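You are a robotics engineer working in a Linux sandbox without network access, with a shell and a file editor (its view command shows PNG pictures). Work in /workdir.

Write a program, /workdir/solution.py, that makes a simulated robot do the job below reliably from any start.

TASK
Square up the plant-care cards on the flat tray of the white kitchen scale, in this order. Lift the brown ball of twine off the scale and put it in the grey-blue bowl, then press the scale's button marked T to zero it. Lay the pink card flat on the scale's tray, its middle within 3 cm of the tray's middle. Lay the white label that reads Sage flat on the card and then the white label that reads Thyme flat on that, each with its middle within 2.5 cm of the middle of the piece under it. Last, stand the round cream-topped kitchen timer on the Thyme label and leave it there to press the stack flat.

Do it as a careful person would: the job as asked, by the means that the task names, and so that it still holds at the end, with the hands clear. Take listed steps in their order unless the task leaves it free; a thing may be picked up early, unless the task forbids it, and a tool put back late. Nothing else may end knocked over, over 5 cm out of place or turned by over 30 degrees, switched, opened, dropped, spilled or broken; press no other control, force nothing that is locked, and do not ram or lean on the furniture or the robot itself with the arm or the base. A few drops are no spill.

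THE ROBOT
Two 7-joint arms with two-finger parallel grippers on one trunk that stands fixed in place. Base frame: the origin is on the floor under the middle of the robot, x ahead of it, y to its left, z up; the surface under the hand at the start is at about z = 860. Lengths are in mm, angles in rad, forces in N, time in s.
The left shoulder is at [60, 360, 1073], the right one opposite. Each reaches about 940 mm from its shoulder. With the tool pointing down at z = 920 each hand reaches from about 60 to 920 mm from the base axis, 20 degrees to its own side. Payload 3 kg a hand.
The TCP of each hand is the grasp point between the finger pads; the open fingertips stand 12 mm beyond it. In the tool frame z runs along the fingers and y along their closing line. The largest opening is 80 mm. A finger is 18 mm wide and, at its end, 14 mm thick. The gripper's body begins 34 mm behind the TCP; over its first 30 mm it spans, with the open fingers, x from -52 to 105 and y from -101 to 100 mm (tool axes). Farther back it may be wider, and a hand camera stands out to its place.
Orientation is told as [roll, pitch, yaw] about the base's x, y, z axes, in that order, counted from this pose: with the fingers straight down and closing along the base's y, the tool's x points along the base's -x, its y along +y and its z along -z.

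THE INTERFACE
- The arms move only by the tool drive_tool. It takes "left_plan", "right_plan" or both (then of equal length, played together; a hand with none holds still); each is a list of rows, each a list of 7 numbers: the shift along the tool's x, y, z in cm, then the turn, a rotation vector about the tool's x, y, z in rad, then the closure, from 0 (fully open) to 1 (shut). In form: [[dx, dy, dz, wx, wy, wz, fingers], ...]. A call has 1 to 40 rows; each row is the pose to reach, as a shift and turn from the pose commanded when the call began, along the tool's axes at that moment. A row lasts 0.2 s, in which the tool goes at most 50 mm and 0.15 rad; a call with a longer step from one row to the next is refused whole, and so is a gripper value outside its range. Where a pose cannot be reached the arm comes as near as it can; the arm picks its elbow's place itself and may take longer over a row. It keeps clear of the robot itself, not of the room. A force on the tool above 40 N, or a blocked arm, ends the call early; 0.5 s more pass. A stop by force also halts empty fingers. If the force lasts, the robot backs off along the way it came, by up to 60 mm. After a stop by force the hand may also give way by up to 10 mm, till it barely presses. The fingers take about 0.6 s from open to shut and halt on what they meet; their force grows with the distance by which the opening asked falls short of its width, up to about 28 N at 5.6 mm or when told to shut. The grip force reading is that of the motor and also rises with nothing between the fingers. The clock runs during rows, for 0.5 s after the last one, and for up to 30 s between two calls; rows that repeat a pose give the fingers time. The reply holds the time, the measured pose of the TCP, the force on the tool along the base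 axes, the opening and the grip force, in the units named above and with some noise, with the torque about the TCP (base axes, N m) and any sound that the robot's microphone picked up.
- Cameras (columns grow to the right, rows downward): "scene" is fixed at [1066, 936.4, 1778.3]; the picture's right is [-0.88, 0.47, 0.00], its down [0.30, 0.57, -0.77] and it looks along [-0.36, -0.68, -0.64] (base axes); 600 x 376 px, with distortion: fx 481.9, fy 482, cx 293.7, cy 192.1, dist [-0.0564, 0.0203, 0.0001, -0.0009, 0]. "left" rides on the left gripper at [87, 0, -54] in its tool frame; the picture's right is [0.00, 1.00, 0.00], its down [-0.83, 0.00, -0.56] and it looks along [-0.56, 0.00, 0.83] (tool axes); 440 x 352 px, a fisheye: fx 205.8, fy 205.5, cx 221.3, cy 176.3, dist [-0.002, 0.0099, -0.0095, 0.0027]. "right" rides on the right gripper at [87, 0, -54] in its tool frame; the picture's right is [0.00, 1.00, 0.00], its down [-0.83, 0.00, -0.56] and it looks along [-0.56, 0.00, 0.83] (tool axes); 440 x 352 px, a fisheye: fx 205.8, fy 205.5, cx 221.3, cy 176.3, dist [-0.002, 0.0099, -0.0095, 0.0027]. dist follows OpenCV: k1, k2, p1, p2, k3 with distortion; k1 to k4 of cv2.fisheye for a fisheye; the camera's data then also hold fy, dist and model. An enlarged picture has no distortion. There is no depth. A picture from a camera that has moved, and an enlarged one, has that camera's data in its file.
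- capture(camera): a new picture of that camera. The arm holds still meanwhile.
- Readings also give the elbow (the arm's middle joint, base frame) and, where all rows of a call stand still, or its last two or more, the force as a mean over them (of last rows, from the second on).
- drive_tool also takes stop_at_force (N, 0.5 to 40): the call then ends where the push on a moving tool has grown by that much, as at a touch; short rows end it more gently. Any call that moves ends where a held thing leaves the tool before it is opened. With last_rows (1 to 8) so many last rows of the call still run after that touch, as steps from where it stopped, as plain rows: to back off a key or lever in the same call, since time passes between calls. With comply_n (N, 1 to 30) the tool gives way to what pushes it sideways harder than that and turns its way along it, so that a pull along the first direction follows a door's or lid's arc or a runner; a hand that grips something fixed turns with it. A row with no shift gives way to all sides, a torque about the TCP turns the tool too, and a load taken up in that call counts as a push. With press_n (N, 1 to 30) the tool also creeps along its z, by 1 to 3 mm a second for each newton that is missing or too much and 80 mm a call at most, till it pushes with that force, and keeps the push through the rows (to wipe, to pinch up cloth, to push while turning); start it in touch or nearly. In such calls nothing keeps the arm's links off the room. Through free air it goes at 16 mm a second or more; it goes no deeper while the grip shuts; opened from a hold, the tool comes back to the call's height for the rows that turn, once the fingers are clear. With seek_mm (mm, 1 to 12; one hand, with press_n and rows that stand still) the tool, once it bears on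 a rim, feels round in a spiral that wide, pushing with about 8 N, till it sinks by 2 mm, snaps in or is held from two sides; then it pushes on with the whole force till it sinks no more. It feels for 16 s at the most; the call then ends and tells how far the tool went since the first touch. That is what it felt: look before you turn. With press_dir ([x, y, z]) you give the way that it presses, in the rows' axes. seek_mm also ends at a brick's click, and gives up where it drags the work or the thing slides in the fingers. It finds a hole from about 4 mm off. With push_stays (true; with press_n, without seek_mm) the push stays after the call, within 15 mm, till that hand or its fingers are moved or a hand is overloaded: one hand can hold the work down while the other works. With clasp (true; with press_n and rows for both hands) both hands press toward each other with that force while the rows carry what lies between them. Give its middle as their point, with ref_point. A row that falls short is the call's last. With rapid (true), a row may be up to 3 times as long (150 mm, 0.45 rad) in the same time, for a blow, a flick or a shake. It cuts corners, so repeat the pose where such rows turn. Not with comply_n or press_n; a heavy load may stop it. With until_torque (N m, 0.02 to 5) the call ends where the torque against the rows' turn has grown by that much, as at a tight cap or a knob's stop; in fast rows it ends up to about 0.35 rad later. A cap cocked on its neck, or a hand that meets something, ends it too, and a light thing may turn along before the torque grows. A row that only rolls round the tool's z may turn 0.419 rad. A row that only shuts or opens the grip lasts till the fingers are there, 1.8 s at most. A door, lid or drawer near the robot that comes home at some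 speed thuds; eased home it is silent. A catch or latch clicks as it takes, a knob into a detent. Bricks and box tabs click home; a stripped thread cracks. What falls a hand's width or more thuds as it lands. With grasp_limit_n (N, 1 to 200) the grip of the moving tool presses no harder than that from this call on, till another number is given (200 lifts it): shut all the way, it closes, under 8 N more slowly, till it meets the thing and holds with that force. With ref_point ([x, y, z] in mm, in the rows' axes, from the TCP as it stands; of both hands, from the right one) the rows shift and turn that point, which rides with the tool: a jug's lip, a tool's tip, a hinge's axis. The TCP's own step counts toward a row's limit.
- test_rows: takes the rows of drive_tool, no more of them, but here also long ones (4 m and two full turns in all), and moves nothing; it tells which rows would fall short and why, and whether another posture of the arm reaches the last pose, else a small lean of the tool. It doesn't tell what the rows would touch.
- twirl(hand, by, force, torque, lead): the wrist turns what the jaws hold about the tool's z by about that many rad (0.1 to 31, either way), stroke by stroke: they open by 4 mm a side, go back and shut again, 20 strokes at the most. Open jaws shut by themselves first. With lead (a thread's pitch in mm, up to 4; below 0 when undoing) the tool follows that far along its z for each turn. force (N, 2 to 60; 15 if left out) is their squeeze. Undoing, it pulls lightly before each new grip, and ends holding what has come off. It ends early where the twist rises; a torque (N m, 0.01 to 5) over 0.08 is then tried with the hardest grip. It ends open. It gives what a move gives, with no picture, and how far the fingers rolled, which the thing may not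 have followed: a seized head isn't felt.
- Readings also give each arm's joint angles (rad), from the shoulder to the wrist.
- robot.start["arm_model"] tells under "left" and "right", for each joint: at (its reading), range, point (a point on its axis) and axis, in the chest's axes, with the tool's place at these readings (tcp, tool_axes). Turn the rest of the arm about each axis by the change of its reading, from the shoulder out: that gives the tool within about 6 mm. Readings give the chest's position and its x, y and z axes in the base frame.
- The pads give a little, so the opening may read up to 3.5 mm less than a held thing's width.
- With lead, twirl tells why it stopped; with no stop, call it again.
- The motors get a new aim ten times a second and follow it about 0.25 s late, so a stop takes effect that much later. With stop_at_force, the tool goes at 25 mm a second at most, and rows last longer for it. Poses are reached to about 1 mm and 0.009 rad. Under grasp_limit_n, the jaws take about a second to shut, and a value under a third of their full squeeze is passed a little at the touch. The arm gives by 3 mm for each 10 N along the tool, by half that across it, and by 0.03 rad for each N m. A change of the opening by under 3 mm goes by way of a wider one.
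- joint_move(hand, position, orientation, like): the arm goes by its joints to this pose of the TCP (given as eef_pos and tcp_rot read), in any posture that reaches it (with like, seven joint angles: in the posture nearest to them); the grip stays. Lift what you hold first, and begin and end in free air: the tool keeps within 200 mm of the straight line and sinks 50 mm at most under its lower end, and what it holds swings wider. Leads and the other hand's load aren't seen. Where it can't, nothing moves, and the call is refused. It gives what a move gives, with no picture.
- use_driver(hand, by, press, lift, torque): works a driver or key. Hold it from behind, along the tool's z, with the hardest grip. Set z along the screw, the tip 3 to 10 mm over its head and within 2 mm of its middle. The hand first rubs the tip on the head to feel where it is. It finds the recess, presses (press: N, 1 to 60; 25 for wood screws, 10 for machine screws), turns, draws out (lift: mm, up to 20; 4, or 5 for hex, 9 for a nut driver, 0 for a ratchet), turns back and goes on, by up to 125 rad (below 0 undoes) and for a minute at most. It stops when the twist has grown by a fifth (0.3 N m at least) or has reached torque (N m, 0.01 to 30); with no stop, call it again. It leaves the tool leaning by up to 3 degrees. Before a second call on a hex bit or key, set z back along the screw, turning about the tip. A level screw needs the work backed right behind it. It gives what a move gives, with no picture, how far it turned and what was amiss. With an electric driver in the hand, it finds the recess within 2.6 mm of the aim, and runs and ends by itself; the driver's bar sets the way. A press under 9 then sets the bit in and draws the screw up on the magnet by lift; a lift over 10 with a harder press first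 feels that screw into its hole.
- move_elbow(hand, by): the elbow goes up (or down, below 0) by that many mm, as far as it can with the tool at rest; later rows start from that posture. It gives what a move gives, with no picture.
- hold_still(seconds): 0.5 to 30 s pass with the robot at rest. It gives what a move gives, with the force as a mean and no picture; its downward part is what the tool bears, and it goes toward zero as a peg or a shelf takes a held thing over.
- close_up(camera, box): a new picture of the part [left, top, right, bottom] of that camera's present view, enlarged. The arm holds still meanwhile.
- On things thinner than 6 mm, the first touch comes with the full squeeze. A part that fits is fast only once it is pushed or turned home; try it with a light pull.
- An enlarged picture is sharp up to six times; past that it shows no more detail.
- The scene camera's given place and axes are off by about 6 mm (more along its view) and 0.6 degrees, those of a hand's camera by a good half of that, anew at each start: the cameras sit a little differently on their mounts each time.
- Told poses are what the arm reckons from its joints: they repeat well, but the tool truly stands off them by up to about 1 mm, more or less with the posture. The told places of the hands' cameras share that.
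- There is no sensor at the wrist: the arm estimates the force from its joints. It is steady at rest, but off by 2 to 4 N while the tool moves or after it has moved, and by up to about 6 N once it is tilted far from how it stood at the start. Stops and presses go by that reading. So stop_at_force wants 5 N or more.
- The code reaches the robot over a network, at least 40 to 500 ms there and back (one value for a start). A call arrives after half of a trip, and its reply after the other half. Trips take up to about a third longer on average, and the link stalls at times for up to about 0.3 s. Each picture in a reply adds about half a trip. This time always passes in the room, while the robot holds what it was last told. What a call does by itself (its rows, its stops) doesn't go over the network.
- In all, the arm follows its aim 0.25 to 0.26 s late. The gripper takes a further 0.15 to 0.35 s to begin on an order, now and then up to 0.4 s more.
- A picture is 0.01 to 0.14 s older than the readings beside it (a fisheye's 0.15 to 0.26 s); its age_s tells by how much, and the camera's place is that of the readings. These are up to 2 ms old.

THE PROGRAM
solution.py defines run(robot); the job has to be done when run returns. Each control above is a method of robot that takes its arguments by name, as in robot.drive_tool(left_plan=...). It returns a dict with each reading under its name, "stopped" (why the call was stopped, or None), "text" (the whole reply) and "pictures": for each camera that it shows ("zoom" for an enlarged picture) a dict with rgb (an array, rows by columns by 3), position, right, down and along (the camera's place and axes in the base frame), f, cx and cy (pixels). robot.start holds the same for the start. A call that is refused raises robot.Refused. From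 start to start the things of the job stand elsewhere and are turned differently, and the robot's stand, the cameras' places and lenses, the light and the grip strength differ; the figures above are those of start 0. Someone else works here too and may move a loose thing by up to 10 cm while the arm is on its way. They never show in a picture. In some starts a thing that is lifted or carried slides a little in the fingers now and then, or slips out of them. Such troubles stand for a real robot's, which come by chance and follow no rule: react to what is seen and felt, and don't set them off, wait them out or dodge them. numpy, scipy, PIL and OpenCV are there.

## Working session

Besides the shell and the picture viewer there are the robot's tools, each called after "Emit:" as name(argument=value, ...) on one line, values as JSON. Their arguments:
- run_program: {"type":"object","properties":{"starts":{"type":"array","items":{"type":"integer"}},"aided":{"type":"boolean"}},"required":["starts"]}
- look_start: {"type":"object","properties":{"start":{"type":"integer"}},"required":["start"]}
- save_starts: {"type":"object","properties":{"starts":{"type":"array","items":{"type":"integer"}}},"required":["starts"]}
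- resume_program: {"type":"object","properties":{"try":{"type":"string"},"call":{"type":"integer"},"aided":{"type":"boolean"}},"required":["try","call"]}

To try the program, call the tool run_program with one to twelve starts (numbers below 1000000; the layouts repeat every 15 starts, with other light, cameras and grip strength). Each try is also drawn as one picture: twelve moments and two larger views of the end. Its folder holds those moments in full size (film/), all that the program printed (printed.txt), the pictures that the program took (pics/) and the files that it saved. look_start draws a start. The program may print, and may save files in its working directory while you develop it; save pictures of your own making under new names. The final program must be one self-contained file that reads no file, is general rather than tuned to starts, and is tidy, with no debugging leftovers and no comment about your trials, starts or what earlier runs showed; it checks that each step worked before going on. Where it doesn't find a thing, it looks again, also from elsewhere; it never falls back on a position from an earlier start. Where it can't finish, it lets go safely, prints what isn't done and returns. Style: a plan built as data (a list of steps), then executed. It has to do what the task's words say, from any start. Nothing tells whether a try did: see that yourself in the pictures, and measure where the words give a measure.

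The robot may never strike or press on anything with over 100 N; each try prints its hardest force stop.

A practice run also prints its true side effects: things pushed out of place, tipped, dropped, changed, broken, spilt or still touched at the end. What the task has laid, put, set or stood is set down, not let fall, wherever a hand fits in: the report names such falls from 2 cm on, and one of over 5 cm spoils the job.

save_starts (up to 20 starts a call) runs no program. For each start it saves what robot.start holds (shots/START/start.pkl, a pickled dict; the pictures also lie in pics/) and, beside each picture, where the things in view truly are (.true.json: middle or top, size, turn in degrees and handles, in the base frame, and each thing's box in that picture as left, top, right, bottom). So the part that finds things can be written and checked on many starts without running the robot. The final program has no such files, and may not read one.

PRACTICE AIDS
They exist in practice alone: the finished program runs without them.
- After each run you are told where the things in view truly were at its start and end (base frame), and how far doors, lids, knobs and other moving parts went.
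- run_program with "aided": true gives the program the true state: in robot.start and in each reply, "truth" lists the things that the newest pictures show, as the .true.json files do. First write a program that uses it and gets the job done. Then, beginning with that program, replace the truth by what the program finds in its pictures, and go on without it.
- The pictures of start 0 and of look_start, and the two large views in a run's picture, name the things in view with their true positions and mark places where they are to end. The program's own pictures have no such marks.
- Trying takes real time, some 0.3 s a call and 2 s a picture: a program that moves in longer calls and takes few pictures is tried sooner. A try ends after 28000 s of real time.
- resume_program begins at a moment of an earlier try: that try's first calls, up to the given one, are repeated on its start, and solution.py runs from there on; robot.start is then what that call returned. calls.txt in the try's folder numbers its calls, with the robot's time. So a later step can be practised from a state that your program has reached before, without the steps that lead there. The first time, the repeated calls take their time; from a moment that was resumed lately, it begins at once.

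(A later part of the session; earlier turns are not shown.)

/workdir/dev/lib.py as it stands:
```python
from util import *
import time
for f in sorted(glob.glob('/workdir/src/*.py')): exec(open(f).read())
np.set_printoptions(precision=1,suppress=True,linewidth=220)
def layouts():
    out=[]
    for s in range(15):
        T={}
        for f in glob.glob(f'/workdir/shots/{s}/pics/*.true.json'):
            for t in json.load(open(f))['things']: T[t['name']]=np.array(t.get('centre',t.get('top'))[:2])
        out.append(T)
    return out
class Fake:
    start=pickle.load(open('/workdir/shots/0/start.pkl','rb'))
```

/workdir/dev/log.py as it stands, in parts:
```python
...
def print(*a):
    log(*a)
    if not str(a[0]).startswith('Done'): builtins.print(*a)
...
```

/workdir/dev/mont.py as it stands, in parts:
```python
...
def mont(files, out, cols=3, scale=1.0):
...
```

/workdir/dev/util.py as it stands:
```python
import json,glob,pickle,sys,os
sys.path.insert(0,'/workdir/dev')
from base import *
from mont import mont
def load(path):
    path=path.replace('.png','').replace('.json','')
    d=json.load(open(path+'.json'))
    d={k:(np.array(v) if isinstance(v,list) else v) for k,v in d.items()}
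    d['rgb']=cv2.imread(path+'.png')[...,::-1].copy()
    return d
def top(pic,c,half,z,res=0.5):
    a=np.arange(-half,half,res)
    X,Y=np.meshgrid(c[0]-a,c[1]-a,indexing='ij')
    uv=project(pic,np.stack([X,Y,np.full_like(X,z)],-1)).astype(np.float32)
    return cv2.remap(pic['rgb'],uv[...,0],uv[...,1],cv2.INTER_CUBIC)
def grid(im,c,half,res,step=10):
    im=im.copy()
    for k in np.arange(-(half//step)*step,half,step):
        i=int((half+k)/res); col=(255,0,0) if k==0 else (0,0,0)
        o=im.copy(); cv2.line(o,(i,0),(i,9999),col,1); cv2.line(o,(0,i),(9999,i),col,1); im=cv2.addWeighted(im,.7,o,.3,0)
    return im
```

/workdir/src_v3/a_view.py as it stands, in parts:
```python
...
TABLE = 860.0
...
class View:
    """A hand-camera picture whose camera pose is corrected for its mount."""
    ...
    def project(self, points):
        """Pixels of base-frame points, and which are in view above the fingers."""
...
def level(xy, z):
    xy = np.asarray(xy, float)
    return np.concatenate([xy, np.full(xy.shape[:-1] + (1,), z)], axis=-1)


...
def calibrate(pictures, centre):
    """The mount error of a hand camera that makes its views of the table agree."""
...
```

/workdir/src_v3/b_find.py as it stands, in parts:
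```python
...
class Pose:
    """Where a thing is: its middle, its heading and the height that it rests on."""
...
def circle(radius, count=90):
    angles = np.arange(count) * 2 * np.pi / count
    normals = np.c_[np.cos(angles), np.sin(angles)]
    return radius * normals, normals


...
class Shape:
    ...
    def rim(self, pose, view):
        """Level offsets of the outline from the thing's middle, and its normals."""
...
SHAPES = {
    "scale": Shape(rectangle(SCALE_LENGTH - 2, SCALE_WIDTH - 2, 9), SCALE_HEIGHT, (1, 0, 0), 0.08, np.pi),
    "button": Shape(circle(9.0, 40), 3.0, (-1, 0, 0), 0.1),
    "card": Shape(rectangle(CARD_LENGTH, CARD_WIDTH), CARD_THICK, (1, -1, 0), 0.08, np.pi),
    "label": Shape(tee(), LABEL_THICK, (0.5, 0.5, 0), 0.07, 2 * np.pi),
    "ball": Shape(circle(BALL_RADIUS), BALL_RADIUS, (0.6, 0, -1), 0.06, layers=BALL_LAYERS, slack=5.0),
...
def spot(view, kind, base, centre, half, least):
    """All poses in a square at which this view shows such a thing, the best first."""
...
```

View /workdir/dev/ends028.png

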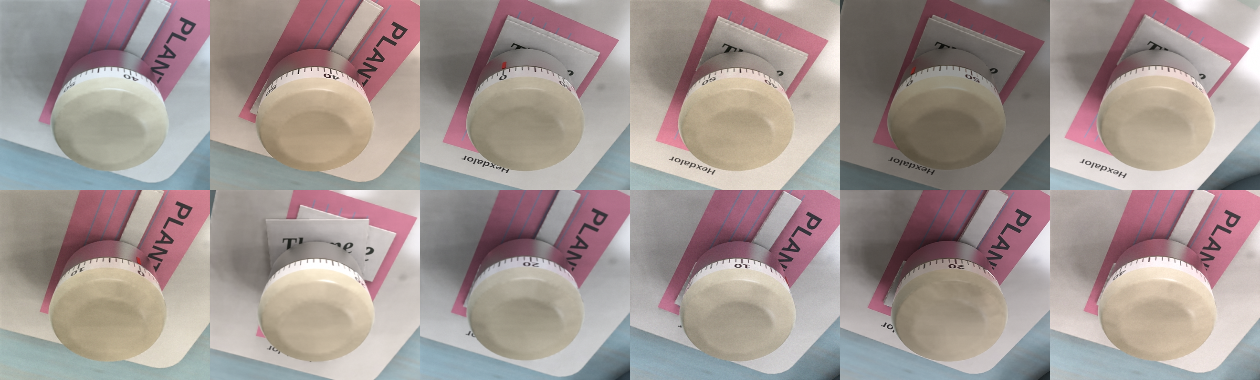

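```bash
cd /workdir/dev && cat > tbowl.py <<'EOF'
from lib import *
L=layouts(); ims=[]
for s in (116,113):
    d=f'/workdir/runs/028_start{s}'; T=L[s%15]['soaking bowl']
    m=calibrate([load(f) for f in sorted(glob.glob(d+'/pics/*_left.png')) if not f.endswith('000_left.png')][:6],(680,240))
    allp=sorted(glob.glob(d+'/pics/*.png')); zs=[f for f in allp if 'zoom' in f][1:5]
    for f in zs:
        v=View(load(f),m); ps=spot(v,'bowl',TABLE,T,35,0.3)
        print(s,f[-12:-9],[(tuple((p.xy-T).round(0).tolist()),round(float(p.score),2)) for p in ps])
        if ps:
            im=np.ascontiguousarray(v.rgb[...,::-1]).astype(np.uint8); sh=SHAPES['bowl']
            for p,col in ((ps[0],(0,0,255)),(Pose(T),(0,255,0))):
                for q in v.project(level(p.xy+sh.rim(p,v)[0],TABLE+sh.height))[0][::2]: cv2.circle(im,tuple(q.round().astype(int)),1,col,-1)
            ims.append(cv2.resize(im,(330,300)))
mont(ims[:4],'m109.png',4,1)
EOF
python3 tbowl.py
```

```text
116 047 [((-23.0, 8.0), 0.57), ((-3.0, 0.0), 0.53), ((6.0, 1.0), 0.51), ((-22.0, -5.0), 0.47)]
116 051 []
116 069 [((2.0, 1.0), 0.81), ((-16.0, 3.0), 0.69), ((-6.0, -3.0), 0.62)]
116 072 []
113 044 [((2.0, 1.0), 1.0)]
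113 048 []
113 067 [((2.0, 0.0), 1.0)]
113 070 []
```

View /workdir/dev/m109.png

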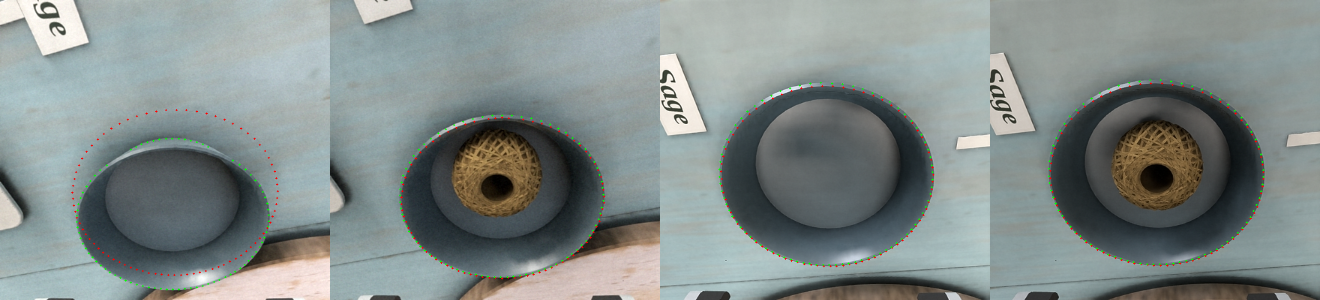

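```bash
cd /workdir && md5sum solution.py && wc -l solution.py src/* && grep -n "bowl" src/*.py | head -80
```

```text
f57d739bc4f13306702bf6515a4235de  solution.py
  1198 solution.py
   135 src/a_view.py
   288 src/b_find.py
   214 src/c_arm.py
   201 src/d_scene.py
   360 src/e_job.py
  2396 total
src/b_find.py:118:    "bowl": Shape(circle(BOWL_RADIUS, 160), BOWL_HEIGHT, (0, -1, 0), 0.04, layers=BOWL_LAYERS, slack=2.5),
src/b_find.py:209:        "bowl": True,
src/d_scene.py:17:    "bowl": Thing("bowl", "left", 185, 0.6),
src/d_scene.py:93:        if scale and kind not in ("scale", "bowl") and apart(scale.xy, centre) < half + SCALE_LENGTH / 2:
src/d_scene.py:196:        for name, radius in (("bowl", BOWL_RADIUS + 2), ("timer", TIMER_RADIUS)):
src/e_job.py:57:    def ball_to_bowl(self):
src/e_job.py:58:        """Carries the ball just over the bowl's rim and lowers it until the bowl bears it."""
src/e_job.py:59:        arm, bowl = self.take("left"), self.known["bowl"]
src/e_job.py:62:        above = level(bowl.xy - 12 * heading(arm.azimuth(bowl.xy)), height)
src/e_job.py:64:        self.confirm("bowl", arm)
src/e_job.py:70:    def ball_in_bowl(self):
src/e_job.py:71:        bowl, ball = self.find("bowl"), self.find("ball")
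src/e_job.py:72:        return apart(ball.xy, bowl.xy) < BOWL_RADIUS - 25
src/e_job.py:210:        """Hand poses, as x, y and yaw, that carry a label low round the bowl; else over it."""
src/e_job.py:211:        bowl = self.known["bowl"].xy
src/e_job.py:215:            return min(np.linalg.norm(Pose(pose[:2], pose[2]).to_base(outline) - bowl, axis=1).min()
src/e_job.py:219:        for lane in bowl[0] - BOWL_RADIUS - np.arange(30, 111, 10):
src/e_job.py:222:                          np.r_[lane, min(start[1], bowl[1] - past), start[2]], end] for past in (0, 70, 140)]
src/e_job.py:323:    Step("put the ball of twine in the bowl", Job.ball_to_bowl, Job.ball_in_bowl),
```

```bash
cd /workdir && cat src/d_scene.py
```

```text
# ---------------------------------------------------------------- finding things

@dataclass
class Thing:
    """A thing's shape, the hand that deals with it, and how it is looked at."""
    kind: str
    hand: str
    look_height: float
    least_score: float


THINGS = {
    "scale": Thing("scale", "right", 200, 0.7),
    "ball": Thing("ball", "left", 135, 0.6),
    "bowl": Thing("bowl", "left", 185, 0.6),
    "card": Thing("card", "right", 130, 0.6),
    "Sage": Thing("label", "left", 115, 0.4),
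    "Thyme": Thing("label", "left", 115, 0.4),
    "timer": Thing("timer", "right", 135, 0.55),
}
# The left hand's viewpoints, as x, y, height over the table, yaw, pitch and roll;
# the right hand takes their mirror images.
VIEWPOINTS = [(580, 260, 290, 0, 0, 0), (670, 260, 200, -1, 0, 0), (670, 260, 200, 1, 0, 0),
              (600, 220, 150, 0, 0.35, 0), (640, 200, 220, 0, 0, -0.35), (750, 210, 250, 0, -0.25, 0)]
VIEWPOINT_SHIFTS = [(0, 0, 0), (60, 90, 20), (40, -20, 50)]
PARKED = np.array([500.0, 400.0, TABLE + 220])
BOWL_FLOOR = TABLE + 4
# The table is free this far back from its front edge; ornaments stand beyond.
FREE_DEPTH = 310.0


class Lost(Exception):
    """A thing is nowhere to be seen."""


def same_place(first, second):
    return apart(first.xy, second.xy) < 12 and abs(first.base - second.base) < 10


class Scene:
    """The two arms and what their cameras have found on the table."""

    def __init__(self, robot):
        self.robot = robot
        self.arms = {hand: Arm(robot, hand) for hand in ("left", "right")}
        self.known, self.edge = {}, None
        self.views, self.surveyed, self.surveys = [], {}, 0

    def park(self, arm):
        place = PARKED * [1, arm.side, 1]
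        if np.linalg.norm(arm.position - place) > 20:
            arm.travel(place, facing())

    def take(self, hand):
        """That arm, with the other one out of its way."""
        self.park(self.arms["right" if hand == "left" else "left"])
        return self.arms[hand]

    def survey(self):
        """Looks over the table from several viewpoints, which differ from time to time."""
        shift = VIEWPOINT_SHIFTS[self.surveys % len(VIEWPOINT_SHIFTS)]
        self.surveys += 1
        self.views, self.surveyed = [], {}
        for hand in self.arms:
            arm = self.take(hand)
            pictures = []
            for x, y, height, yaw, pitch, roll in VIEWPOINTS:
                position = np.add([x, y, TABLE + height], shift) * [1, arm.side, 1]
                arm.travel(position, facing(arm.side * yaw, pitch, arm.side * roll))
                pictures.append(arm.picture())
            if not arm.mount.any():
                mount = calibrate(pictures, (680, arm.side * 240))
                arm.mount = arm.mount if mount is None else mount
            self.views += [(hand, View(picture, arm.mount)) for picture in pictures]

    def can_visit(self, hand, xy):
        """Whether that hand gets to a place and stays well away from the other, parked one."""
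        arm = self.arms[hand]
        return apart(xy, arm.shoulder) < 930 and apart(xy, PARKED * [1, -arm.side, 1]) > 210

    def on_scale(self, xy, margin=0.0):
        scale = self.known.get("scale")
        return scale is not None and bool(np.all(
            np.abs(scale.to_local(xy)) < np.array([SCALE_LENGTH, SCALE_WIDTH]) / 2 + margin))

    def sightings(self, view, kind, centre, half, least=0.35):
        """Where a view seems to show such a thing, on the table or on the scale."""
        found = [pose for pose in spot(view, kind, TABLE, centre, half, least)
                 if kind == "scale" or not self.on_scale(pose.xy)]
        scale = self.known.get("scale")
        if scale and kind not in ("scale", "bowl") and apart(scale.xy, centre) < half + SCALE_LENGTH / 2:
            found += [pose for pose in spot(view, kind, TRAY, scale.xy, SCALE_LENGTH / 2, least)
                      if self.on_scale(pose.xy)]
        return sorted(found, key=lambda pose: -pose.score)

    def leads(self, thing):
        """Where the last survey showed such a thing, scored by how well its views agree."""
        if thing.kind not in self.surveyed:
            poses = [pose for hand, view in self.views if hand == thing.hand or self.surveys > 1
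                     for pose in self.sightings(view, thing.kind, (720, self.arms[hand].side * 220), 330)]
            self.surveyed[thing.kind] = [replace(pose, score=pose.score + sum(
                2 * other.score ** 3 for other in poses if same_place(pose, other))) for pose in poses]
        return self.surveyed[thing.kind]

    def inspect(self, name, lead, turn=0.0):
        """Looks closely at a place: the thing's pose if it is there, and the wide view."""
        thing = THINGS[name]
        shape, arm = SHAPES[thing.kind], self.take(thing.hand)
        position = level(lead.xy, lead.base + thing.look_height)
        axes = arm.pointing(position, turn=turn)
        arm.travel(arm.within_reach(position, axes), axes)
        view = arm.view()
        around = lead.xy + circle(shape.radius + 22)[0]
        close = arm.zoom(view, np.r_[level(around, lead.base), level(around, lead.base + shape.height)])
        for pose in spot(close, thing.kind, lead.base, lead.xy, 20, thing.least_score):
            if self.identify(name, close, pose):
                return pose, view
        return None, view

    @staticmethod
    def identify(name, view, pose):
        """Checks a label's word, and turns the scale's pose so that it agrees with its button."""
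        if name == "scale":
            for yaw in wrap(pose.yaw, np.pi) + np.array([0, np.pi]):
                pose.yaw = yaw
                if spot(view, "button", TRAY, pose.to_base(BUTTON), 10, 0.7):
                    return True
            return False
        return name not in WORDS or read_label(view, pose) == name

    def hunt(self, name, first):
        """Inspects the likeliest places one by one, until the thing is seen at one."""
        thing = THINGS[name]
        visited, fresh = [], []
        for _ in range(5):
            leads = [first] if first and not visited else [
                lead for lead in fresh + self.leads(thing) if self.can_visit(thing.hand, lead.xy)
                and not any(same_place(lead, seen) for seen in visited)]
            if not leads:
                break
            visited.append(max(leads, key=lambda lead: lead.score))
            pose, view = self.inspect(name, visited[-1])
            if pose:
                return pose
            fresh += [replace(lead, score=10 * lead.score ** 3)
                      for lead in self.sightings(view, thing.kind, visited[-1].xy, 170)]
        return None

    def find(self, name):
        """A thing's present pose, from a close look: where it was, or else anywhere."""
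        pose = self.hunt(name, self.known.get(name))
        for _ in VIEWPOINT_SHIFTS[1:]:
            if pose is None:
                self.survey()
                self.recheck("scale")
                pose = self.hunt(name, None)
        if pose is None:
            raise Lost(f"the {name} cannot be found")
        self.known[name] = pose
        return pose

    def recheck(self, name):
        """Brings a known pose up to date, if the thing still shows near it."""
        if name in self.known:
            pose, view = self.inspect(name, self.known[name])
            near = [] if pose else self.sightings(view, THINGS[name].kind, self.known[name].xy, 110, 0.6)
            pose = self.inspect(name, near[0])[0] if near else pose
            self.known[name] = pose or self.known[name]

    def confirm(self, name, arm):
        """Makes sure, from just above a round thing, that it has stayed where it was found."""
        pose = self.known[name]
        seen = refine(arm.view(), SHAPES[name], pose)
        if seen.score < 0.3 or apart(seen.xy, pose.xy) > 12:
            raise Trouble(f"the {name} is no longer where it was")

    def table_edge(self):
        """The table's front edge to the right of the scale, as a pose that heads onto the table."""
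        arm = self.take("right")
        guess = self.known["scale"].xy - SCALE_LENGTH / 2
        for reach in (90, 50, 50, 90):
            arm.travel(level(guess + [97, 0], TABLE + 150), facing())
            edge = front_edge(arm.view(), guess, 100, reach)
            if edge and apart(edge.xy, guess) < 5:
                return edge
            guess = edge.xy if edge else guess - [40, 0]
        raise Trouble("the table's edge cannot be found")

    def clearance(self, xy, yaw, boxes=BODY, besides=None):
        """The level gap between a part of the gripper, when it is low, and the tall things."""
        hand = Pose(np.asarray(xy), yaw)
        corners = hand.to_base([corner for box in boxes for corner in product(*zip(*box))])
        gaps = [FREE_DEPTH - self.edge.to_local(corners)[:, 0].max()]
        for name, radius in (("bowl", BOWL_RADIUS + 2), ("timer", TIMER_RADIUS)):
            if name in self.known and name != besides:
                local = hand.to_local(self.known[name].xy)
                for low, high in boxes:
                    gaps.append(np.linalg.norm(local - local.clip(low, high)) - radius)
        return min(gaps)
```

```bash
cd /workdir && cat src/b_find.py
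```

```text
# ---------------------------------------------------------------- the things

CARD_LENGTH, CARD_WIDTH, CARD_THICK = 127.0, 76.0, 1.0
LABEL_LENGTH, LABEL_THICK, HEAD_WIDTH, HEAD_DEPTH, STEM_WIDTH = 105.0, 2.0, 62.0, 38.0, 12.0
SCALE_LENGTH, SCALE_WIDTH, SCALE_HEIGHT = 220.0, 170.0, 18.0
TRAY_MIDDLE, BUTTON = (18.0, 0.0), (-86.0, -55.0)
BALL_RADIUS, BOWL_RADIUS, BOWL_HEIGHT = 37.0, 84.0, 61.0
TIMER_RADIUS, TIMER_HEIGHT = 31.0, 62.0
TRAY = TABLE + SCALE_HEIGHT


def turned(vectors, angle):
    c, s = np.cos(angle), np.sin(angle)
    return np.asarray(vectors, float) @ np.array([[c, s], [-s, c]])


def wrap(angle, period=2 * np.pi):
    return (angle + period / 2) % period - period / 2


@dataclass
class Pose:
    """Where a thing is: its middle, its heading and the height that it rests on."""
    xy: np.ndarray
    yaw: float = 0.0
    base: float = TABLE
    score: float = 0.0

    def to_base(self, local):
        return self.xy + turned(local, self.yaw)

    def to_local(self, xy):
        return turned(np.asarray(xy) - self.xy, -self.yaw)


def polygon(corners, spacing=2.5):
    """Points along a counter-clockwise polygon and their outward normals."""
    points, normals = [], []
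    for a, b in zip(np.array(corners), np.roll(corners, -1, axis=0)):
        length = np.linalg.norm(b - a)
        count = max(1, round(length / spacing))
        points += [a + (b - a) * (k + 0.5) / count for k in range(count)]
        normals += [turned(b - a, -np.pi / 2) / length] * count
    return np.array(points), np.array(normals)


def rectangle(length, width, cut=0.0):
    x, y = length / 2, width / 2
    corners = [(x, cut - y), (x, y - cut), (x - cut, y), (cut - x, y),
               (-x, y - cut), (-x, cut - y), (cut - x, -y), (x - cut, -y)]
    return polygon(corners if cut else corners[::2])


def circle(radius, count=90):
    angles = np.arange(count) * 2 * np.pi / count
    normals = np.c_[np.cos(angles), np.sin(angles)]
    return radius * normals, normals


def tee():
    """A plant label, with its head toward +x."""
    end, head, stem = LABEL_LENGTH / 2, HEAD_WIDTH / 2, STEM_WIDTH / 2
    neck = end - HEAD_DEPTH
    return polygon([(end, -head), (end, head), (neck, head), (neck, stem),
                    (-end, stem), (-end, -stem), (neck, -stem), (neck, -head)])


@dataclass
class Shape:
    """An outline, some way above the thing's foot, across which a colour measure drops.

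    A tall round thing has layers, (height, radius) pairs; its outline is their silhouette.
    The slack is how far an edge may lie from the outline and still count as fitting it.
    """
    outline: tuple
    height: float
    tone: tuple
    contrast: float
    period: float = 0.0
    layers: tuple = ()
    slack: float = 2.0

    @property
    def radius(self):
        return np.linalg.norm(self.outline[0], axis=1).max()

    def measure(self, colours):
        return np.log(colours + 12) @ np.array(self.tone, np.float32)

    def burnt_out(self, colours):
        """Where a measure of hue alone tells nothing, since the picture is overexposed."""
        return (colours.min(axis=-1) > 240) & np.isclose(sum(self.tone), 0)

    def rim(self, pose, view):
        """Level offsets of the outline from the thing's middle, and its normals."""
        points, normals = (turned(v, pose.yaw) for v in self.outline)
        if self.layers:
            heights, radii = np.array(self.layers).T
            above = view.position[2] - pose.base
            scale = (above - self.height) / (above - heights)
            middles = np.outer(scale - 1, pose.xy - view.position[:2])
            outermost = (normals @ middles.T + scale * radii).argmax(axis=1)
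            points = middles[outermost] + (scale * radii)[outermost, None] * normals
        return points, normals


BALL_LAYERS = ((1, 21), (5, 27), (12, 33), (24, 36), (36, 37), (50, 36.5), (60, 34), (67, 30), (71, 24))
CAP_LAYERS = ((49, 31), (52, 31), (58, 29), (61, 24))
BOWL_LAYERS = ((2, 75), (BOWL_HEIGHT, BOWL_RADIUS))
SHAPES = {
    "scale": Shape(rectangle(SCALE_LENGTH - 2, SCALE_WIDTH - 2, 9), SCALE_HEIGHT, (1, 0, 0), 0.08, np.pi),
    "button": Shape(circle(9.0, 40), 3.0, (-1, 0, 0), 0.1),
    "card": Shape(rectangle(CARD_LENGTH, CARD_WIDTH), CARD_THICK, (1, -1, 0), 0.08, np.pi),
    "label": Shape(tee(), LABEL_THICK, (0.5, 0.5, 0), 0.07, 2 * np.pi),
    "ball": Shape(circle(BALL_RADIUS), BALL_RADIUS, (0.6, 0, -1), 0.06, layers=BALL_LAYERS, slack=5.0),
    "bowl": Shape(circle(BOWL_RADIUS, 160), BOWL_HEIGHT, (0, -1, 0), 0.04, layers=BOWL_LAYERS, slack=2.5),
    "timer": Shape(circle(TIMER_RADIUS), TIMER_HEIGHT - 12, (0.1, 0.9, -1), 0.04, layers=CAP_LAYERS),
}


def search(view, shape, base, centre, half, count=4):
    """The places in a square where the picture's edges best follow the shape's outline."""
    step = 2.0
    points = grid(centre, half + shape.radius + 6, base + shape.height, step)
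    colours, seen = view.sample(points)
    slopes = np.gradient(cv2.GaussianBlur(shape.measure(colours), (0, 0), 1.2))
    slopes = slopes / (np.hypot(*slopes) + shape.contrast / 2) * seen
    size = int(1.5 * shape.radius / step if shape.layers else shape.radius / step) + 2
    best, heading = np.full(seen.shape, -1.0), np.zeros(seen.shape)
    for yaw in np.arange(0, max(shape.period, 1e-6), 4.0 / shape.radius):
        offsets, normals = shape.rim(Pose(np.array(centre), yaw, base), view)
        cells = np.rint(offsets / step).astype(int).clip(-size, size) + size
        kernel = np.zeros((2 * size + 1, 2 * size + 1, 2), np.float32)
        np.add.at(kernel, tuple(cells.T), -normals / len(cells))
        score = sum(cv2.filter2D(slopes[k].astype(np.float32), -1, kernel[..., k].copy(),
                                 borderType=cv2.BORDER_CONSTANT) for k in (0, 1))
        heading[score > best] = yaw
        best = np.maximum(best, score)
    best[np.abs(points[..., :2] - centre).max(axis=-1) > half] = -1
    poses = []
    for _ in range(count):
        cell = np.unravel_index(best.argmax(), best.shape)
        if best[cell] < 0.15:
            break
        poses.append(Pose(points[cell][:2].copy(), heading[cell], base, best[cell]))
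        best[np.linalg.norm(points - points[cell], axis=-1) < min(0.5 * shape.radius, half / 3)] = -1
    return poses


def refine(view, shape, pose):
    """Fits the outline to the picture's edges; the score is the share of it that fits."""
    pose = Pose(pose.xy.copy(), pose.yaw, pose.base)
    pixel = np.linalg.norm(level(pose.xy, pose.base) - view.position) / view.focal[0]
    blur = int(np.clip(6 * pixel, 4, 12))
    for reach in shape.slack * np.array([4.0, 2.5, 1.5]):
        arms, normals = shape.rim(pose, view)
        offsets = 0.25 * np.arange(-4 * reach - blur, 4 * reach + blur + 1)
        spots = pose.xy + arms[:, None] + offsets[:, None] * normals[:, None]
        colours, seen = view.sample(level(spots, pose.base + shape.height))
        profile = cv2.GaussianBlur(shape.measure(colours), (9, 1), 2.0)
        drop = profile[:, :-2 * blur] - profile[:, 2 * blur:]
        offset = offsets[blur:-blur][drop.argmax(axis=1)]
        telling = ~shape.burnt_out(colours[:, np.searchsorted(offsets, -1.5)])
        edged = telling & seen.all(axis=1) & (drop.max(axis=1) > shape.contrast)
        if edged.sum() < 8:
            return pose
        spin = (arms[:, 0] * normals[:, 1] - arms[:, 1] * normals[:, 0]) / shape.radius
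        model = np.c_[normals, spin if shape.period else np.ones(len(spin))]
        fit = least_squares(lambda x: np.r_[(model @ x - offset)[edged], 0.1 * x], np.zeros(3),
                            loss="cauchy", f_scale=reach / 5).x
        pose.xy += fit[:2]
        pose.yaw += fit[2] / shape.radius * bool(shape.period)
    fitting = edged & (np.abs(model @ fit - offset) < shape.slack)
    pose.score = fitting.mean() / max(telling.mean(), 0.6)
    return pose


def patch(view, pose, xs, ys, height):
    """Colours on a grid in the thing's own frame."""
    spots = pose.to_base(np.stack(np.meshgrid(xs, ys, indexing="ij"), axis=-1))
    return view.sample(level(spots, pose.base + height))


def looks_right(kind, view, pose):
    """Tells a thing from others of its outline by the colours inside it."""
    shape = SHAPES[kind]
    if kind in ("card", "scale"):
        border = pose.to_base(0.88 * shape.outline[0])
        colours, seen = view.sample(level(border[None], pose.base + shape.height))
    elif kind == "label":
        colours, seen = patch(view, pose, np.arange(20.0, 48), np.arange(-24.0, 25), shape.height)
    else:
        span = np.linspace(-0.4, 0.4, 25) * shape.radius
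        top = shape.layers[-1][0] if kind == "timer" else shape.height
        colours, seen = patch(view, pose, span, span, top)
    if seen.mean() < 0.4:
        return False
    red, green, blue = np.log(np.median(colours[seen], axis=0) + 5)
    light = colours[seen].sum(axis=-1)
    evenness = np.percentile(light, 2) / np.median(light)
    return {
        "scale": abs(red - blue) < 0.35,
        "button": True,
        "card": red - green > 0.25 and blue > green - 0.05,
        "label": abs(red - green) < 0.22 and evenness < 0.9,
        "ball": red - blue > 0.45 and red > green,
        "bowl": True,
        "timer": red - blue > 0.0 and -0.08 < red - green < 0.25 and evenness > 0.75,
    }[kind]


def spot(view, kind, base, centre, half, least):
    """All poses in a square at which this view shows such a thing, the best first."""
    shape = SHAPES[kind]
    tiles = int(np.ceil(half / 90)) if shape.layers else 1
    middles = grid(centre, half - half / tiles, 0, 2 * half / tiles)[..., :2].reshape(-1, 2)
    rough = [pose for middle in middles for pose in search(view, shape, base, middle, half / tiles)]
    rough.sort(key=lambda pose: -pose.score)
    poses = sorted((refine(view, shape, pose) for pose in rough[:10]), key=lambda pose: -pose.score)
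    found, spacing = [], min(0.7 * shape.radius, half / 4)
    for pose in poses:
        distinct = all(np.linalg.norm(pose.xy - other.xy) > spacing for other in found)
        if pose.score >= least and distinct and looks_right(kind, view, pose):
            found.append(pose)
    return found


WORDS = {
    "Sage": """
        ................................................
        .....####.###...................................
        ....##.....##...................................
        ...####.........................................
        ....#####........###.####...###..###....###.###.
        .....######.....##....###..###...###...###..###.
        .......#####...###...###...##....###..###..###..
        .........####..##....###..###....###..#####.....
        ..#.......###.###....###..###...###...###.......
        ..##.....###...###..####..####..###...###.......
        ..########......####.###...####.###....#####....
        ................................###.............
        .........................##....###..............
        ..........................#######...............""",
    "Thyme": """
        ................................................
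        ................................................
        .............##.................................
        ...#########.##.................................
        ......##.....##.................................
        ......##.....######..##...#..#######.##...##.##.
        .....###....###..##..###..#..##..##..##..##..##.
        .....##.....##...##...##.#..###..##..##..##.....
        .....##.....##...##...###...##..###..##..##.....
        ....####....##..###....#....##..##..###...###...
        ......................#.........................
        ...................###..........................
        ................................................
        ................................................""",
}


def read_label(view, pose):
    """The word that a label's head shows, or None."""
    colours, _ = patch(view, pose, np.arange(47.5, 20.5, -0.25), np.arange(27, -27, -0.25), LABEL_THICK)
    ink = -cv2.GaussianBlur(colours.sum(axis=-1), (0, 0), 2.0)
    likeness = {}
    for word, drawing in WORDS.items():
        glyphs = np.array([[c == "#" for c in row] for row in drawing.split()], np.float32)
        glyphs = cv2.GaussianBlur(cv2.resize(glyphs, None, fx=4, fy=6), (0, 0), 1.5)
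        likeness[word] = cv2.matchTemplate(ink, glyphs, cv2.TM_CCOEFF_NORMED).max()
    second, best = sorted(likeness, key=likeness.get)
    return best if likeness[best] > max(0.55, likeness[second] + 0.15) else None


def front_edge(view, centre, half_width, reach):
    """The table's front edge near a point: a pose on it that heads onto the table."""
    best = None
    along, across = np.arange(-half_width, half_width, 2.0), np.arange(-reach, reach, 0.5)
    for yaw in np.arange(-0.2, 0.201, 0.005):
        frame = Pose(np.array(centre, float), yaw)
        colours, seen = patch(view, frame, across, along, 0.0)
        blueness = np.log((colours[..., 2] + 12) / (colours[..., 0] + 12))
        rise = (np.clip(blueness[6:] - blueness[:-6], -0.4, 0.4) * (seen[6:] & seen[:-6])).mean(axis=1)
        if best is None or rise.max() > best.score:
            best = Pose(frame.to_base([across[rise.argmax() + 3], 0]), yaw, score=rise.max())
    return best if best.score > 0.08 else None
```

```bash
cd /workdir && cat src/e_job.py
```

```text
# ---------------------------------------------------------------- the job

OVERHANG = 35.0
PINCH_YAW, PINCH_INSET = -0.45, 19.0
PINCH_POSTURE = (1.0, 0.55, -0.45, 2.55, -2.3, 1.33, 1.6)
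BUTTON_BERTH = 7.0
ROUND_TURNS = (0.0, 0.8, -0.8, 1.57, 0.4, -0.4, 1.2, -1.2)
# Ways to hold a label: the place on it, the hand's yaw against its own, and the width there.
LABEL_GRIPS = [((along, 0.0), turn, STEM_WIDTH) for along in (0.0, -20.0) for turn in (np.pi, 0.0)] + [
    ((33.5, 21.0), -np.pi / 2, HEAD_DEPTH), ((33.5, -21.0), np.pi / 2, HEAD_DEPTH)]
LABEL_CARRY = TRAY + FINGERTIP + 18
STACK_TOP = {"card": TRAY + CARD_THICK, "Sage": TRAY + CARD_THICK + LABEL_THICK,
             "Thyme": TRAY + CARD_THICK + 2 * LABEL_THICK}


class Job(Scene):
    """The actions that the plan is made of, and their checks."""

    def __init__(self, robot):
        super().__init__(robot)
        self.zeroed = False
        self.attempt = 0

    def take_stock(self):
        self.survey()
        self.find("scale")
        self.edge = self.table_edge()

    def has_stock(self):
        return self.edge is not None

    def take_round(self, name, radius, grip_height):
        """Grips a round thing from above, from another free side at each new attempt.

        Returns the tool's axes and its height over the thing's foot.
        """
        pose, arm = self.known[name], self.take(THINGS[name].hand)
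        turns = [turn for turn in ROUND_TURNS
                 if self.clearance(pose.xy, arm.azimuth(pose.xy) + turn, OPEN_FINGERS, name) > 0] or ROUND_TURNS
        turn = turns[self.attempt % len(turns)]
        if turn:
            pose = self.known[name] = self.inspect(name, pose, turn)[0] or pose
        position = level(pose.xy, pose.base + grip_height)
        axes = arm.pointing(position, position + 60 * UP, turn=turn)
        arm.preset(80)
        arm.travel(position - 55 * axes[:, 2], axes)
        arm.settle(position - 55 * axes[:, 2], axes)
        self.confirm(name, arm)
        arm.drive(between(arm.pose, (position, axes), 4), stop_at_force=7)
        if arm.position[2] > position[2] + 14:
            raise Trouble(f"the fingers do not get down beside the {name}")
        arm.grip(name, 2 * radius - 12, 2 * radius + 6)
        return axes, arm.position[2] - pose.base

    def ball_to_bowl(self):
        """Carries the ball just over the bowl's rim and lowers it until the bowl bears it."""
        arm, bowl = self.take("left"), self.known["bowl"]
        axes, held_at = self.take_round("ball", BALL_RADIUS, 42)
        height = TABLE + BOWL_HEIGHT + held_at + 14
        above = level(bowl.xy - 12 * heading(arm.azimuth(bowl.xy)), height)
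        arm.carry([(level(arm.position[:2], height), axes), (above, arm.pointing(above))])
        self.confirm("bowl", arm)
        self.known["ball"] = Pose(above[:2], base=BOWL_FLOOR)
        arm.touch(BOWL_FLOOR + held_at, within=22)
        arm.release(80)
        arm.move(arm.position - 70 * arm.axes[:, 2], step=15)

    def ball_in_bowl(self):
        bowl, ball = self.find("bowl"), self.find("ball")
        return apart(ball.xy, bowl.xy) < BOWL_RADIUS - 25

    def press_tare(self):
        """Presses T with the shut fingers and listens for its click."""
        button = self.known["button"] = Pose(self.find("scale").to_base(BUTTON), base=TRAY)
        arm = self.take("right")
        above = level(button.xy, TRAY + FINGERTIP + 12)
        arm.preset(0)
        arm.travel(above + 25 * UP, facing())
        self.confirm("button", arm)
        arm.move(above, facing())
        arm.feel(TRAY + FINGERTIP - 3, force=8)
        self.zeroed = "click" in arm.reply["text"]
        arm.move(above + 30 * UP, step=12)

    def is_zeroed(self):
        return self.zeroed

    def stroke(self, start, end, base, yaw, pitch):
        """Slides the card along under two lightly pressing fingertips, until they stick."""
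        arm, axes = self.take("right"), facing(yaw, pitch)
        height = base + CARD_THICK + FINGERTIP * np.cos(pitch) + 9 * np.sin(pitch)
        back = FINGERTIP * np.sin(pitch) * heading(yaw)
        arm.preset(30)
        arm.travel(level(start + back, height + 25), axes)
        arm.settle(level(start + back, height + 25), axes)
        arm.touch(height)
        height = arm.position[2]
        pressed, slid = ((level(xy + back, height - 1.6), axes) for xy in (start, end))
        sliding = between(pressed, slid, max(3, apart(start, end) / 34))
        arm.drive([pressed] * 2 + sliding + [slid, (slid[0] + 5 * UP, axes)], stop_at_force=25)
        arm.move(arm.position + 20 * UP, step=10)

    def overhang(self, card):
        """How far the card juts out over the table's edge."""
        corners = card.to_base([(CARD_LENGTH / 2, 0), (-CARD_LENGTH / 2, 0)])
        return -self.edge.to_local(corners)[:, 0].min()

    def draw_card_to_edge(self):
        """Drags the card until its near end juts out over the table's edge."""
        self.find("timer")
        card = self.find("card")
        inward = heading(self.edge.yaw)
        for _ in range(10):
            missing = OVERHANG - self.overhang(card)
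            if missing < 4:
                return
            ways = [(yaw, card.xy + along * inward) for along in (38, 15, -10, -35)
                    for yaw in (0, 0.4, -0.4, 0.8, -0.8, 1.57)]
            length = min(missing + min(0.25 * missing, 9), 130)
            yaw, start = max(ways, key=lambda way: min(12, *(
                self.clearance(way[1] - share * length * inward, way[0]) for share in (0, 0.3, 0.6, 1))))
            length = min(length, self.edge.to_local(start)[0] - 35)
            self.stroke(start, start - length * inward, TABLE, yaw, 0.0)
            self.known["card"] = Pose(card.xy - 0.7 * length * inward, card.yaw)
            card = self.find("card")
        raise Trouble("the card does not come to the table's edge")

    def lift_card_onto_scale(self):
        """Pinches the jutting end with a level hand and lays the card on the scale's front."""
        arm, card, scale = self.take("right"), self.known["card"], self.known["scale"]
        along = np.r_[heading(self.edge.yaw + PINCH_YAW), 0]
        aside = np.cross(along, UP)
        axes = np.c_[aside, np.cross(along, aside), along]
        depth, side = self.edge.to_local(card.xy)
        pinch = level(self.edge.to_base([-PINCH_INSET, side + 17]), TABLE + CARD_THICK / 2)
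        shift = self.edge.to_local(scale.to_base([-SCALE_LENGTH / 2, BUTTON_BERTH]))[1] - side
        laid = level(self.edge.to_base([3 - PINCH_INSET, side + 17 + shift]), TRAY + 1.5)
        back = np.r_[-55 * heading(self.edge.yaw), 0]
        posture = arm.reading("joint angles")
        arm.preset(30)
        arm.travel(pinch + back / 2 + 140 * UP, facing())
        arm.swing(pinch + back + 90 * UP, axes, PINCH_POSTURE)
        try:
            arm.move(pinch + back, axes)
            arm.settle(pinch + back, axes)
            arm.move(pinch, axes, step=5, stop_at_force=10)
            arm.settle(pinch, axes)
            arm.grip("card", 0.35, 3)
            arm.carry([(level(place[:2], TRAY + 10), axes) for place in (pinch, laid)])
            arm.move(laid, axes, step=3)
            self.known["card"] = Pose(card.xy + (laid - pinch)[:2], card.yaw, TRAY)
        finally:
            arm.release(8)
            arm.move(arm.position + back, step=8)
            arm.move(level(arm.position[:2], CLEAR))
            arm.swing(arm.position + 20 * UP, facing(), posture)

    def centre_card(self):
        """Strokes the card, which lies on the scale, to the middle of the tray."""
        arm, card, scale = self.take("right"), self.known["card"], self.known["scale"]
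        goal = scale.to_base(TRAY_MIDDLE)
        for _ in range(8):
            way = goal - card.xy
            distance = np.linalg.norm(way)
            if distance < 9:
                return
            way /= distance
            yaw = np.arctan2(way[1], way[0])
            start = next(card.xy - behind * way for behind in (40, 30, 20, 10, 0)
                         if self.on_scale(card.xy - behind * way, -14) or not behind)
            length, pitch = min(1.25 * distance, 120), 0.3
            while length > 9 and arm.overreach(level(start + length * way, TRAY + 14), facing(yaw, pitch)) > 0:
                length -= 3
            self.stroke(start, start + length * way, TRAY, yaw, pitch)
            self.known["card"] = Pose(card.xy + 0.7 * length * way, card.yaw, TRAY)
            card = self.find("card")

    def card_to_tray(self):
        """Gets the card onto the tray by its faces alone: a grip on its edges would buckle it."""
        if self.known["card"].base == TABLE:
            self.draw_card_to_edge()
            self.lift_card_onto_scale()
            if self.find("card").base == TABLE:
                raise Trouble("the card did not stay on the scale")
        self.centre_card()

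    def card_on_tray(self):
        self.recheck("scale")
        card = self.find("card")
        return card.base == TRAY and apart(card.xy, self.known["scale"].to_base(TRAY_MIDDLE)) < 20

    def label_grip(self, label, goals):
        """The hold on a label, and its goal, that best clear its neighbours and suit the arm."""
        arm = self.arms["left"]

        def cost(choice):
            goal, (place, turn, _) = choice
            ends = [(pose.to_base(place), pose.yaw + turn) for pose in (label, goal)]
            yaws = [arm.nearest_yaw(yaw, xy) for xy, yaw in ends]
            askew = [abs(wrap(got - yaw)) for got, (_, yaw) in zip(yaws, ends)]
            beyond = [arm.overreach(level(xy, LABEL_CARRY), facing()) - 4 for xy, _ in ends]
            return round(5 * max(0, 10 - self.clearance(*ends[0])) + 5 * max(0, *beyond)
                         + 1000 * askew[0] + 100 * askew[1] + 10 * max(0, abs(yaws[1] - yaws[0]) - 2))

        return min(((goal, grip) for goal in goals for grip in LABEL_GRIPS), key=cost)

    def label_way(self, start, end, outline):
        """Hand poses, as x, y and yaw, that carry a label low round the bowl; else over it."""
        bowl = self.known["bowl"].xy

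        def gap(way):
            poses = np.concatenate([np.linspace(a, b, 15) for a, b in zip(way, way[1:])])
            return min(np.linalg.norm(Pose(pose[:2], pose[2]).to_base(outline) - bowl, axis=1).min()
                       for pose in poses) - BOWL_RADIUS

        ways = [[start, end]]
        for lane in bowl[0] - BOWL_RADIUS - np.arange(30, 111, 10):
            if lane > self.edge.xy[0]:
                ways += [[start, np.r_[min(lane, start[0]), start[1:]],
                          np.r_[lane, min(start[1], bowl[1] - past), start[2]], end] for past in (0, 70, 140)]
        enough = min(15, gap([start, start]) - 1)
        way = next((way for way in ways if gap(way) > enough), None)
        height = LABEL_CARRY if way else CLEAR
        poses = np.concatenate([np.linspace(a, b, 2 + int(abs(b[2] - a[2]) / 2))
                                for a, b in zip(way or ways[0], (way or ways[0])[1:])])
        return [(level(pose[:2], height), facing(pose[2])) for pose in poses]

    def lay_label(self, name, under):
        """Takes a label by its edges and sets it down squarely on the piece under it."""
        if self.attempt:
            self.recheck(under)
            self.find(name)
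        arm, label, below = self.take("left"), self.known[name], self.known[under]
        yaws = wrap(below.yaw, np.pi) + np.array([np.pi, 0]) if under == "card" else [below.yaw]
        goal, (place, turn, width) = self.label_grip(label, [Pose(below.xy, yaw) for yaw in yaws])
        start = np.r_[label.to_base(place), arm.nearest_yaw(label.yaw + turn, label.xy)]
        position, axes = level(start[:2], label.base + FINGERTIP), facing(start[2])
        arm.preset(width + 18)
        arm.travel(position + 25 * UP, axes)
        arm.settle(position + 25 * UP, axes)
        arm.touch(position[2], within=7)
        position[2] = arm.position[2] + 0.3
        if label.base == TRAY and apart(label.xy, below.xy) < HEAD_DEPTH:
            # It lies askew on the stack: the fingers must stay above the piece under it.
            position[2] = max(position[2], STACK_TOP[under] + FINGERTIP + 0.7)
        arm.move(position + 3 * UP, axes)
        arm.move(position, axes, step=2)
        arm.grip(name + " label", width - 5, width + 3, force=12)

        yaw = arm.nearest_yaw(goal.yaw + turn, goal.to_base(place))
        goal = Pose(goal.xy, yaw - turn, TRAY)
        end = np.r_[goal.to_base(place), yaw]
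        outline = np.r_[turned(SHAPES["label"].outline[0] - place, -turn), circle(width / 2 + 20, 16)[0]]
        arm.carry(self.label_way(start, end, outline))
        arm.settle(level(end[:2], LABEL_CARRY), facing(yaw))
        self.known[name] = goal
        arm.touch(STACK_TOP[under] + FINGERTIP, within=9)
        arm.move(arm.position + 0.7 * UP)
        arm.release(width + 10)
        arm.move(arm.position + 30 * UP, step=8)

    def label_on(self, name, under):
        label = self.find(name)
        return label.base == TRAY and apart(label.xy, self.known[under].xy) < 19

    def timer_place(self):
        """Near the top label's middle, where both its head and its stem bear the timer."""
        return self.known["Thyme"].to_base([10, 0])

    def stand_timer(self):
        """Carries the timer upright to the stack and lowers it until the stack bears it."""
        if self.attempt:
            self.recheck("Thyme")
            self.find("timer")
        arm, top = self.take("right"), STACK_TOP["Thyme"]
        axes, held_at = self.take_round("timer", TIMER_RADIUS, 34)
        way = np.linspace(arm.position[:2], self.timer_place(), 10)
        # High enough for the timer to fall clear of the fingers, should it slip.
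        lifts = [(top if self.on_scale(xy, TIMER_RADIUS + 15) else TABLE) + TIMER_HEIGHT + FINGERTIP + 5
                 for xy in way]
        arm.carry([(level(xy, lift), axes) for xy, lift in zip(way, lifts)])
        arm.settle(level(way[-1], lifts[-1]), axes)
        self.known["timer"] = Pose(way[-1], base=TRAY)
        arm.touch(top + held_at, within=22)
        arm.release(80)
        arm.move(arm.position - 60 * axes[:, 2], step=12)

    def timer_stands(self):
        timer = self.find("timer")
        return timer.base == TRAY and apart(timer.xy, self.timer_place()) < 14

    def let_go(self):
        """Puts back whatever the hands hold and lifts them clear."""
        for arm in self.arms.values():
            if arm.load:
                with suppress(Trouble):
                    arm.put_back()
            if arm.position[2] < CLEAR - 1:
                if arm.closure == 1:
                    arm.release(min(80, arm.reading("finger_gap") + 14))
                arm.drive(between(arm.pose, (level(arm.position[:2], CLEAR), arm.axes), 12))

    def stand_clear(self):
        for arm in self.arms.values():
            self.park(arm)


# ---------------------------------------------------------------- the plan

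@dataclass
class Step:
    """A part of the job: what it is called, how it is done and checked, and with which things."""
    words: str
    action: Callable
    check: Callable
    things: tuple = ()


PLAN = [
    Step("look over the table", Job.take_stock, Job.has_stock),
    Step("put the ball of twine in the bowl", Job.ball_to_bowl, Job.ball_in_bowl),
    Step("press T to zero the scale", Job.press_tare, Job.is_zeroed),
    Step("lay the card on the tray", Job.card_to_tray, Job.card_on_tray),
    Step("lay the Sage label on the card", Job.lay_label, Job.label_on, ("Sage", "card")),
    Step("lay the Thyme label on the Sage label", Job.lay_label, Job.label_on, ("Thyme", "Sage")),
    Step("stand the timer on the Thyme label", Job.stand_timer, Job.timer_stands),
]
ATTEMPTS = 8


def carry_out(job, step):
    """Acts until the step's check holds; each check is also a fresh look for the action."""
    for attempt in range(ATTEMPTS + 1):
        job.attempt = attempt
        try:
            if step.check(job, *step.things):
                return True
            if attempt < ATTEMPTS:
                step.action(job, *step.things)
        except (Trouble, job.robot.Refused) as trouble:
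            print(f"While trying to {step.words}: {trouble}")
            job.let_go()
    return False


def run(robot):
    job = Job(robot)
    left_over = list(PLAN)
    try:
        while left_over and carry_out(job, left_over[0]):
            print("Done:", left_over.pop(0).words)
    except Exception as reason:  # Whatever went wrong, the hands must still let go.
        print("Giving up:", reason)
    with suppress(Trouble, robot.Refused):
        job.let_go()
        job.stand_clear()
    if left_over:
        print("Not done:", "; ".join(step.words for step in left_over))
```

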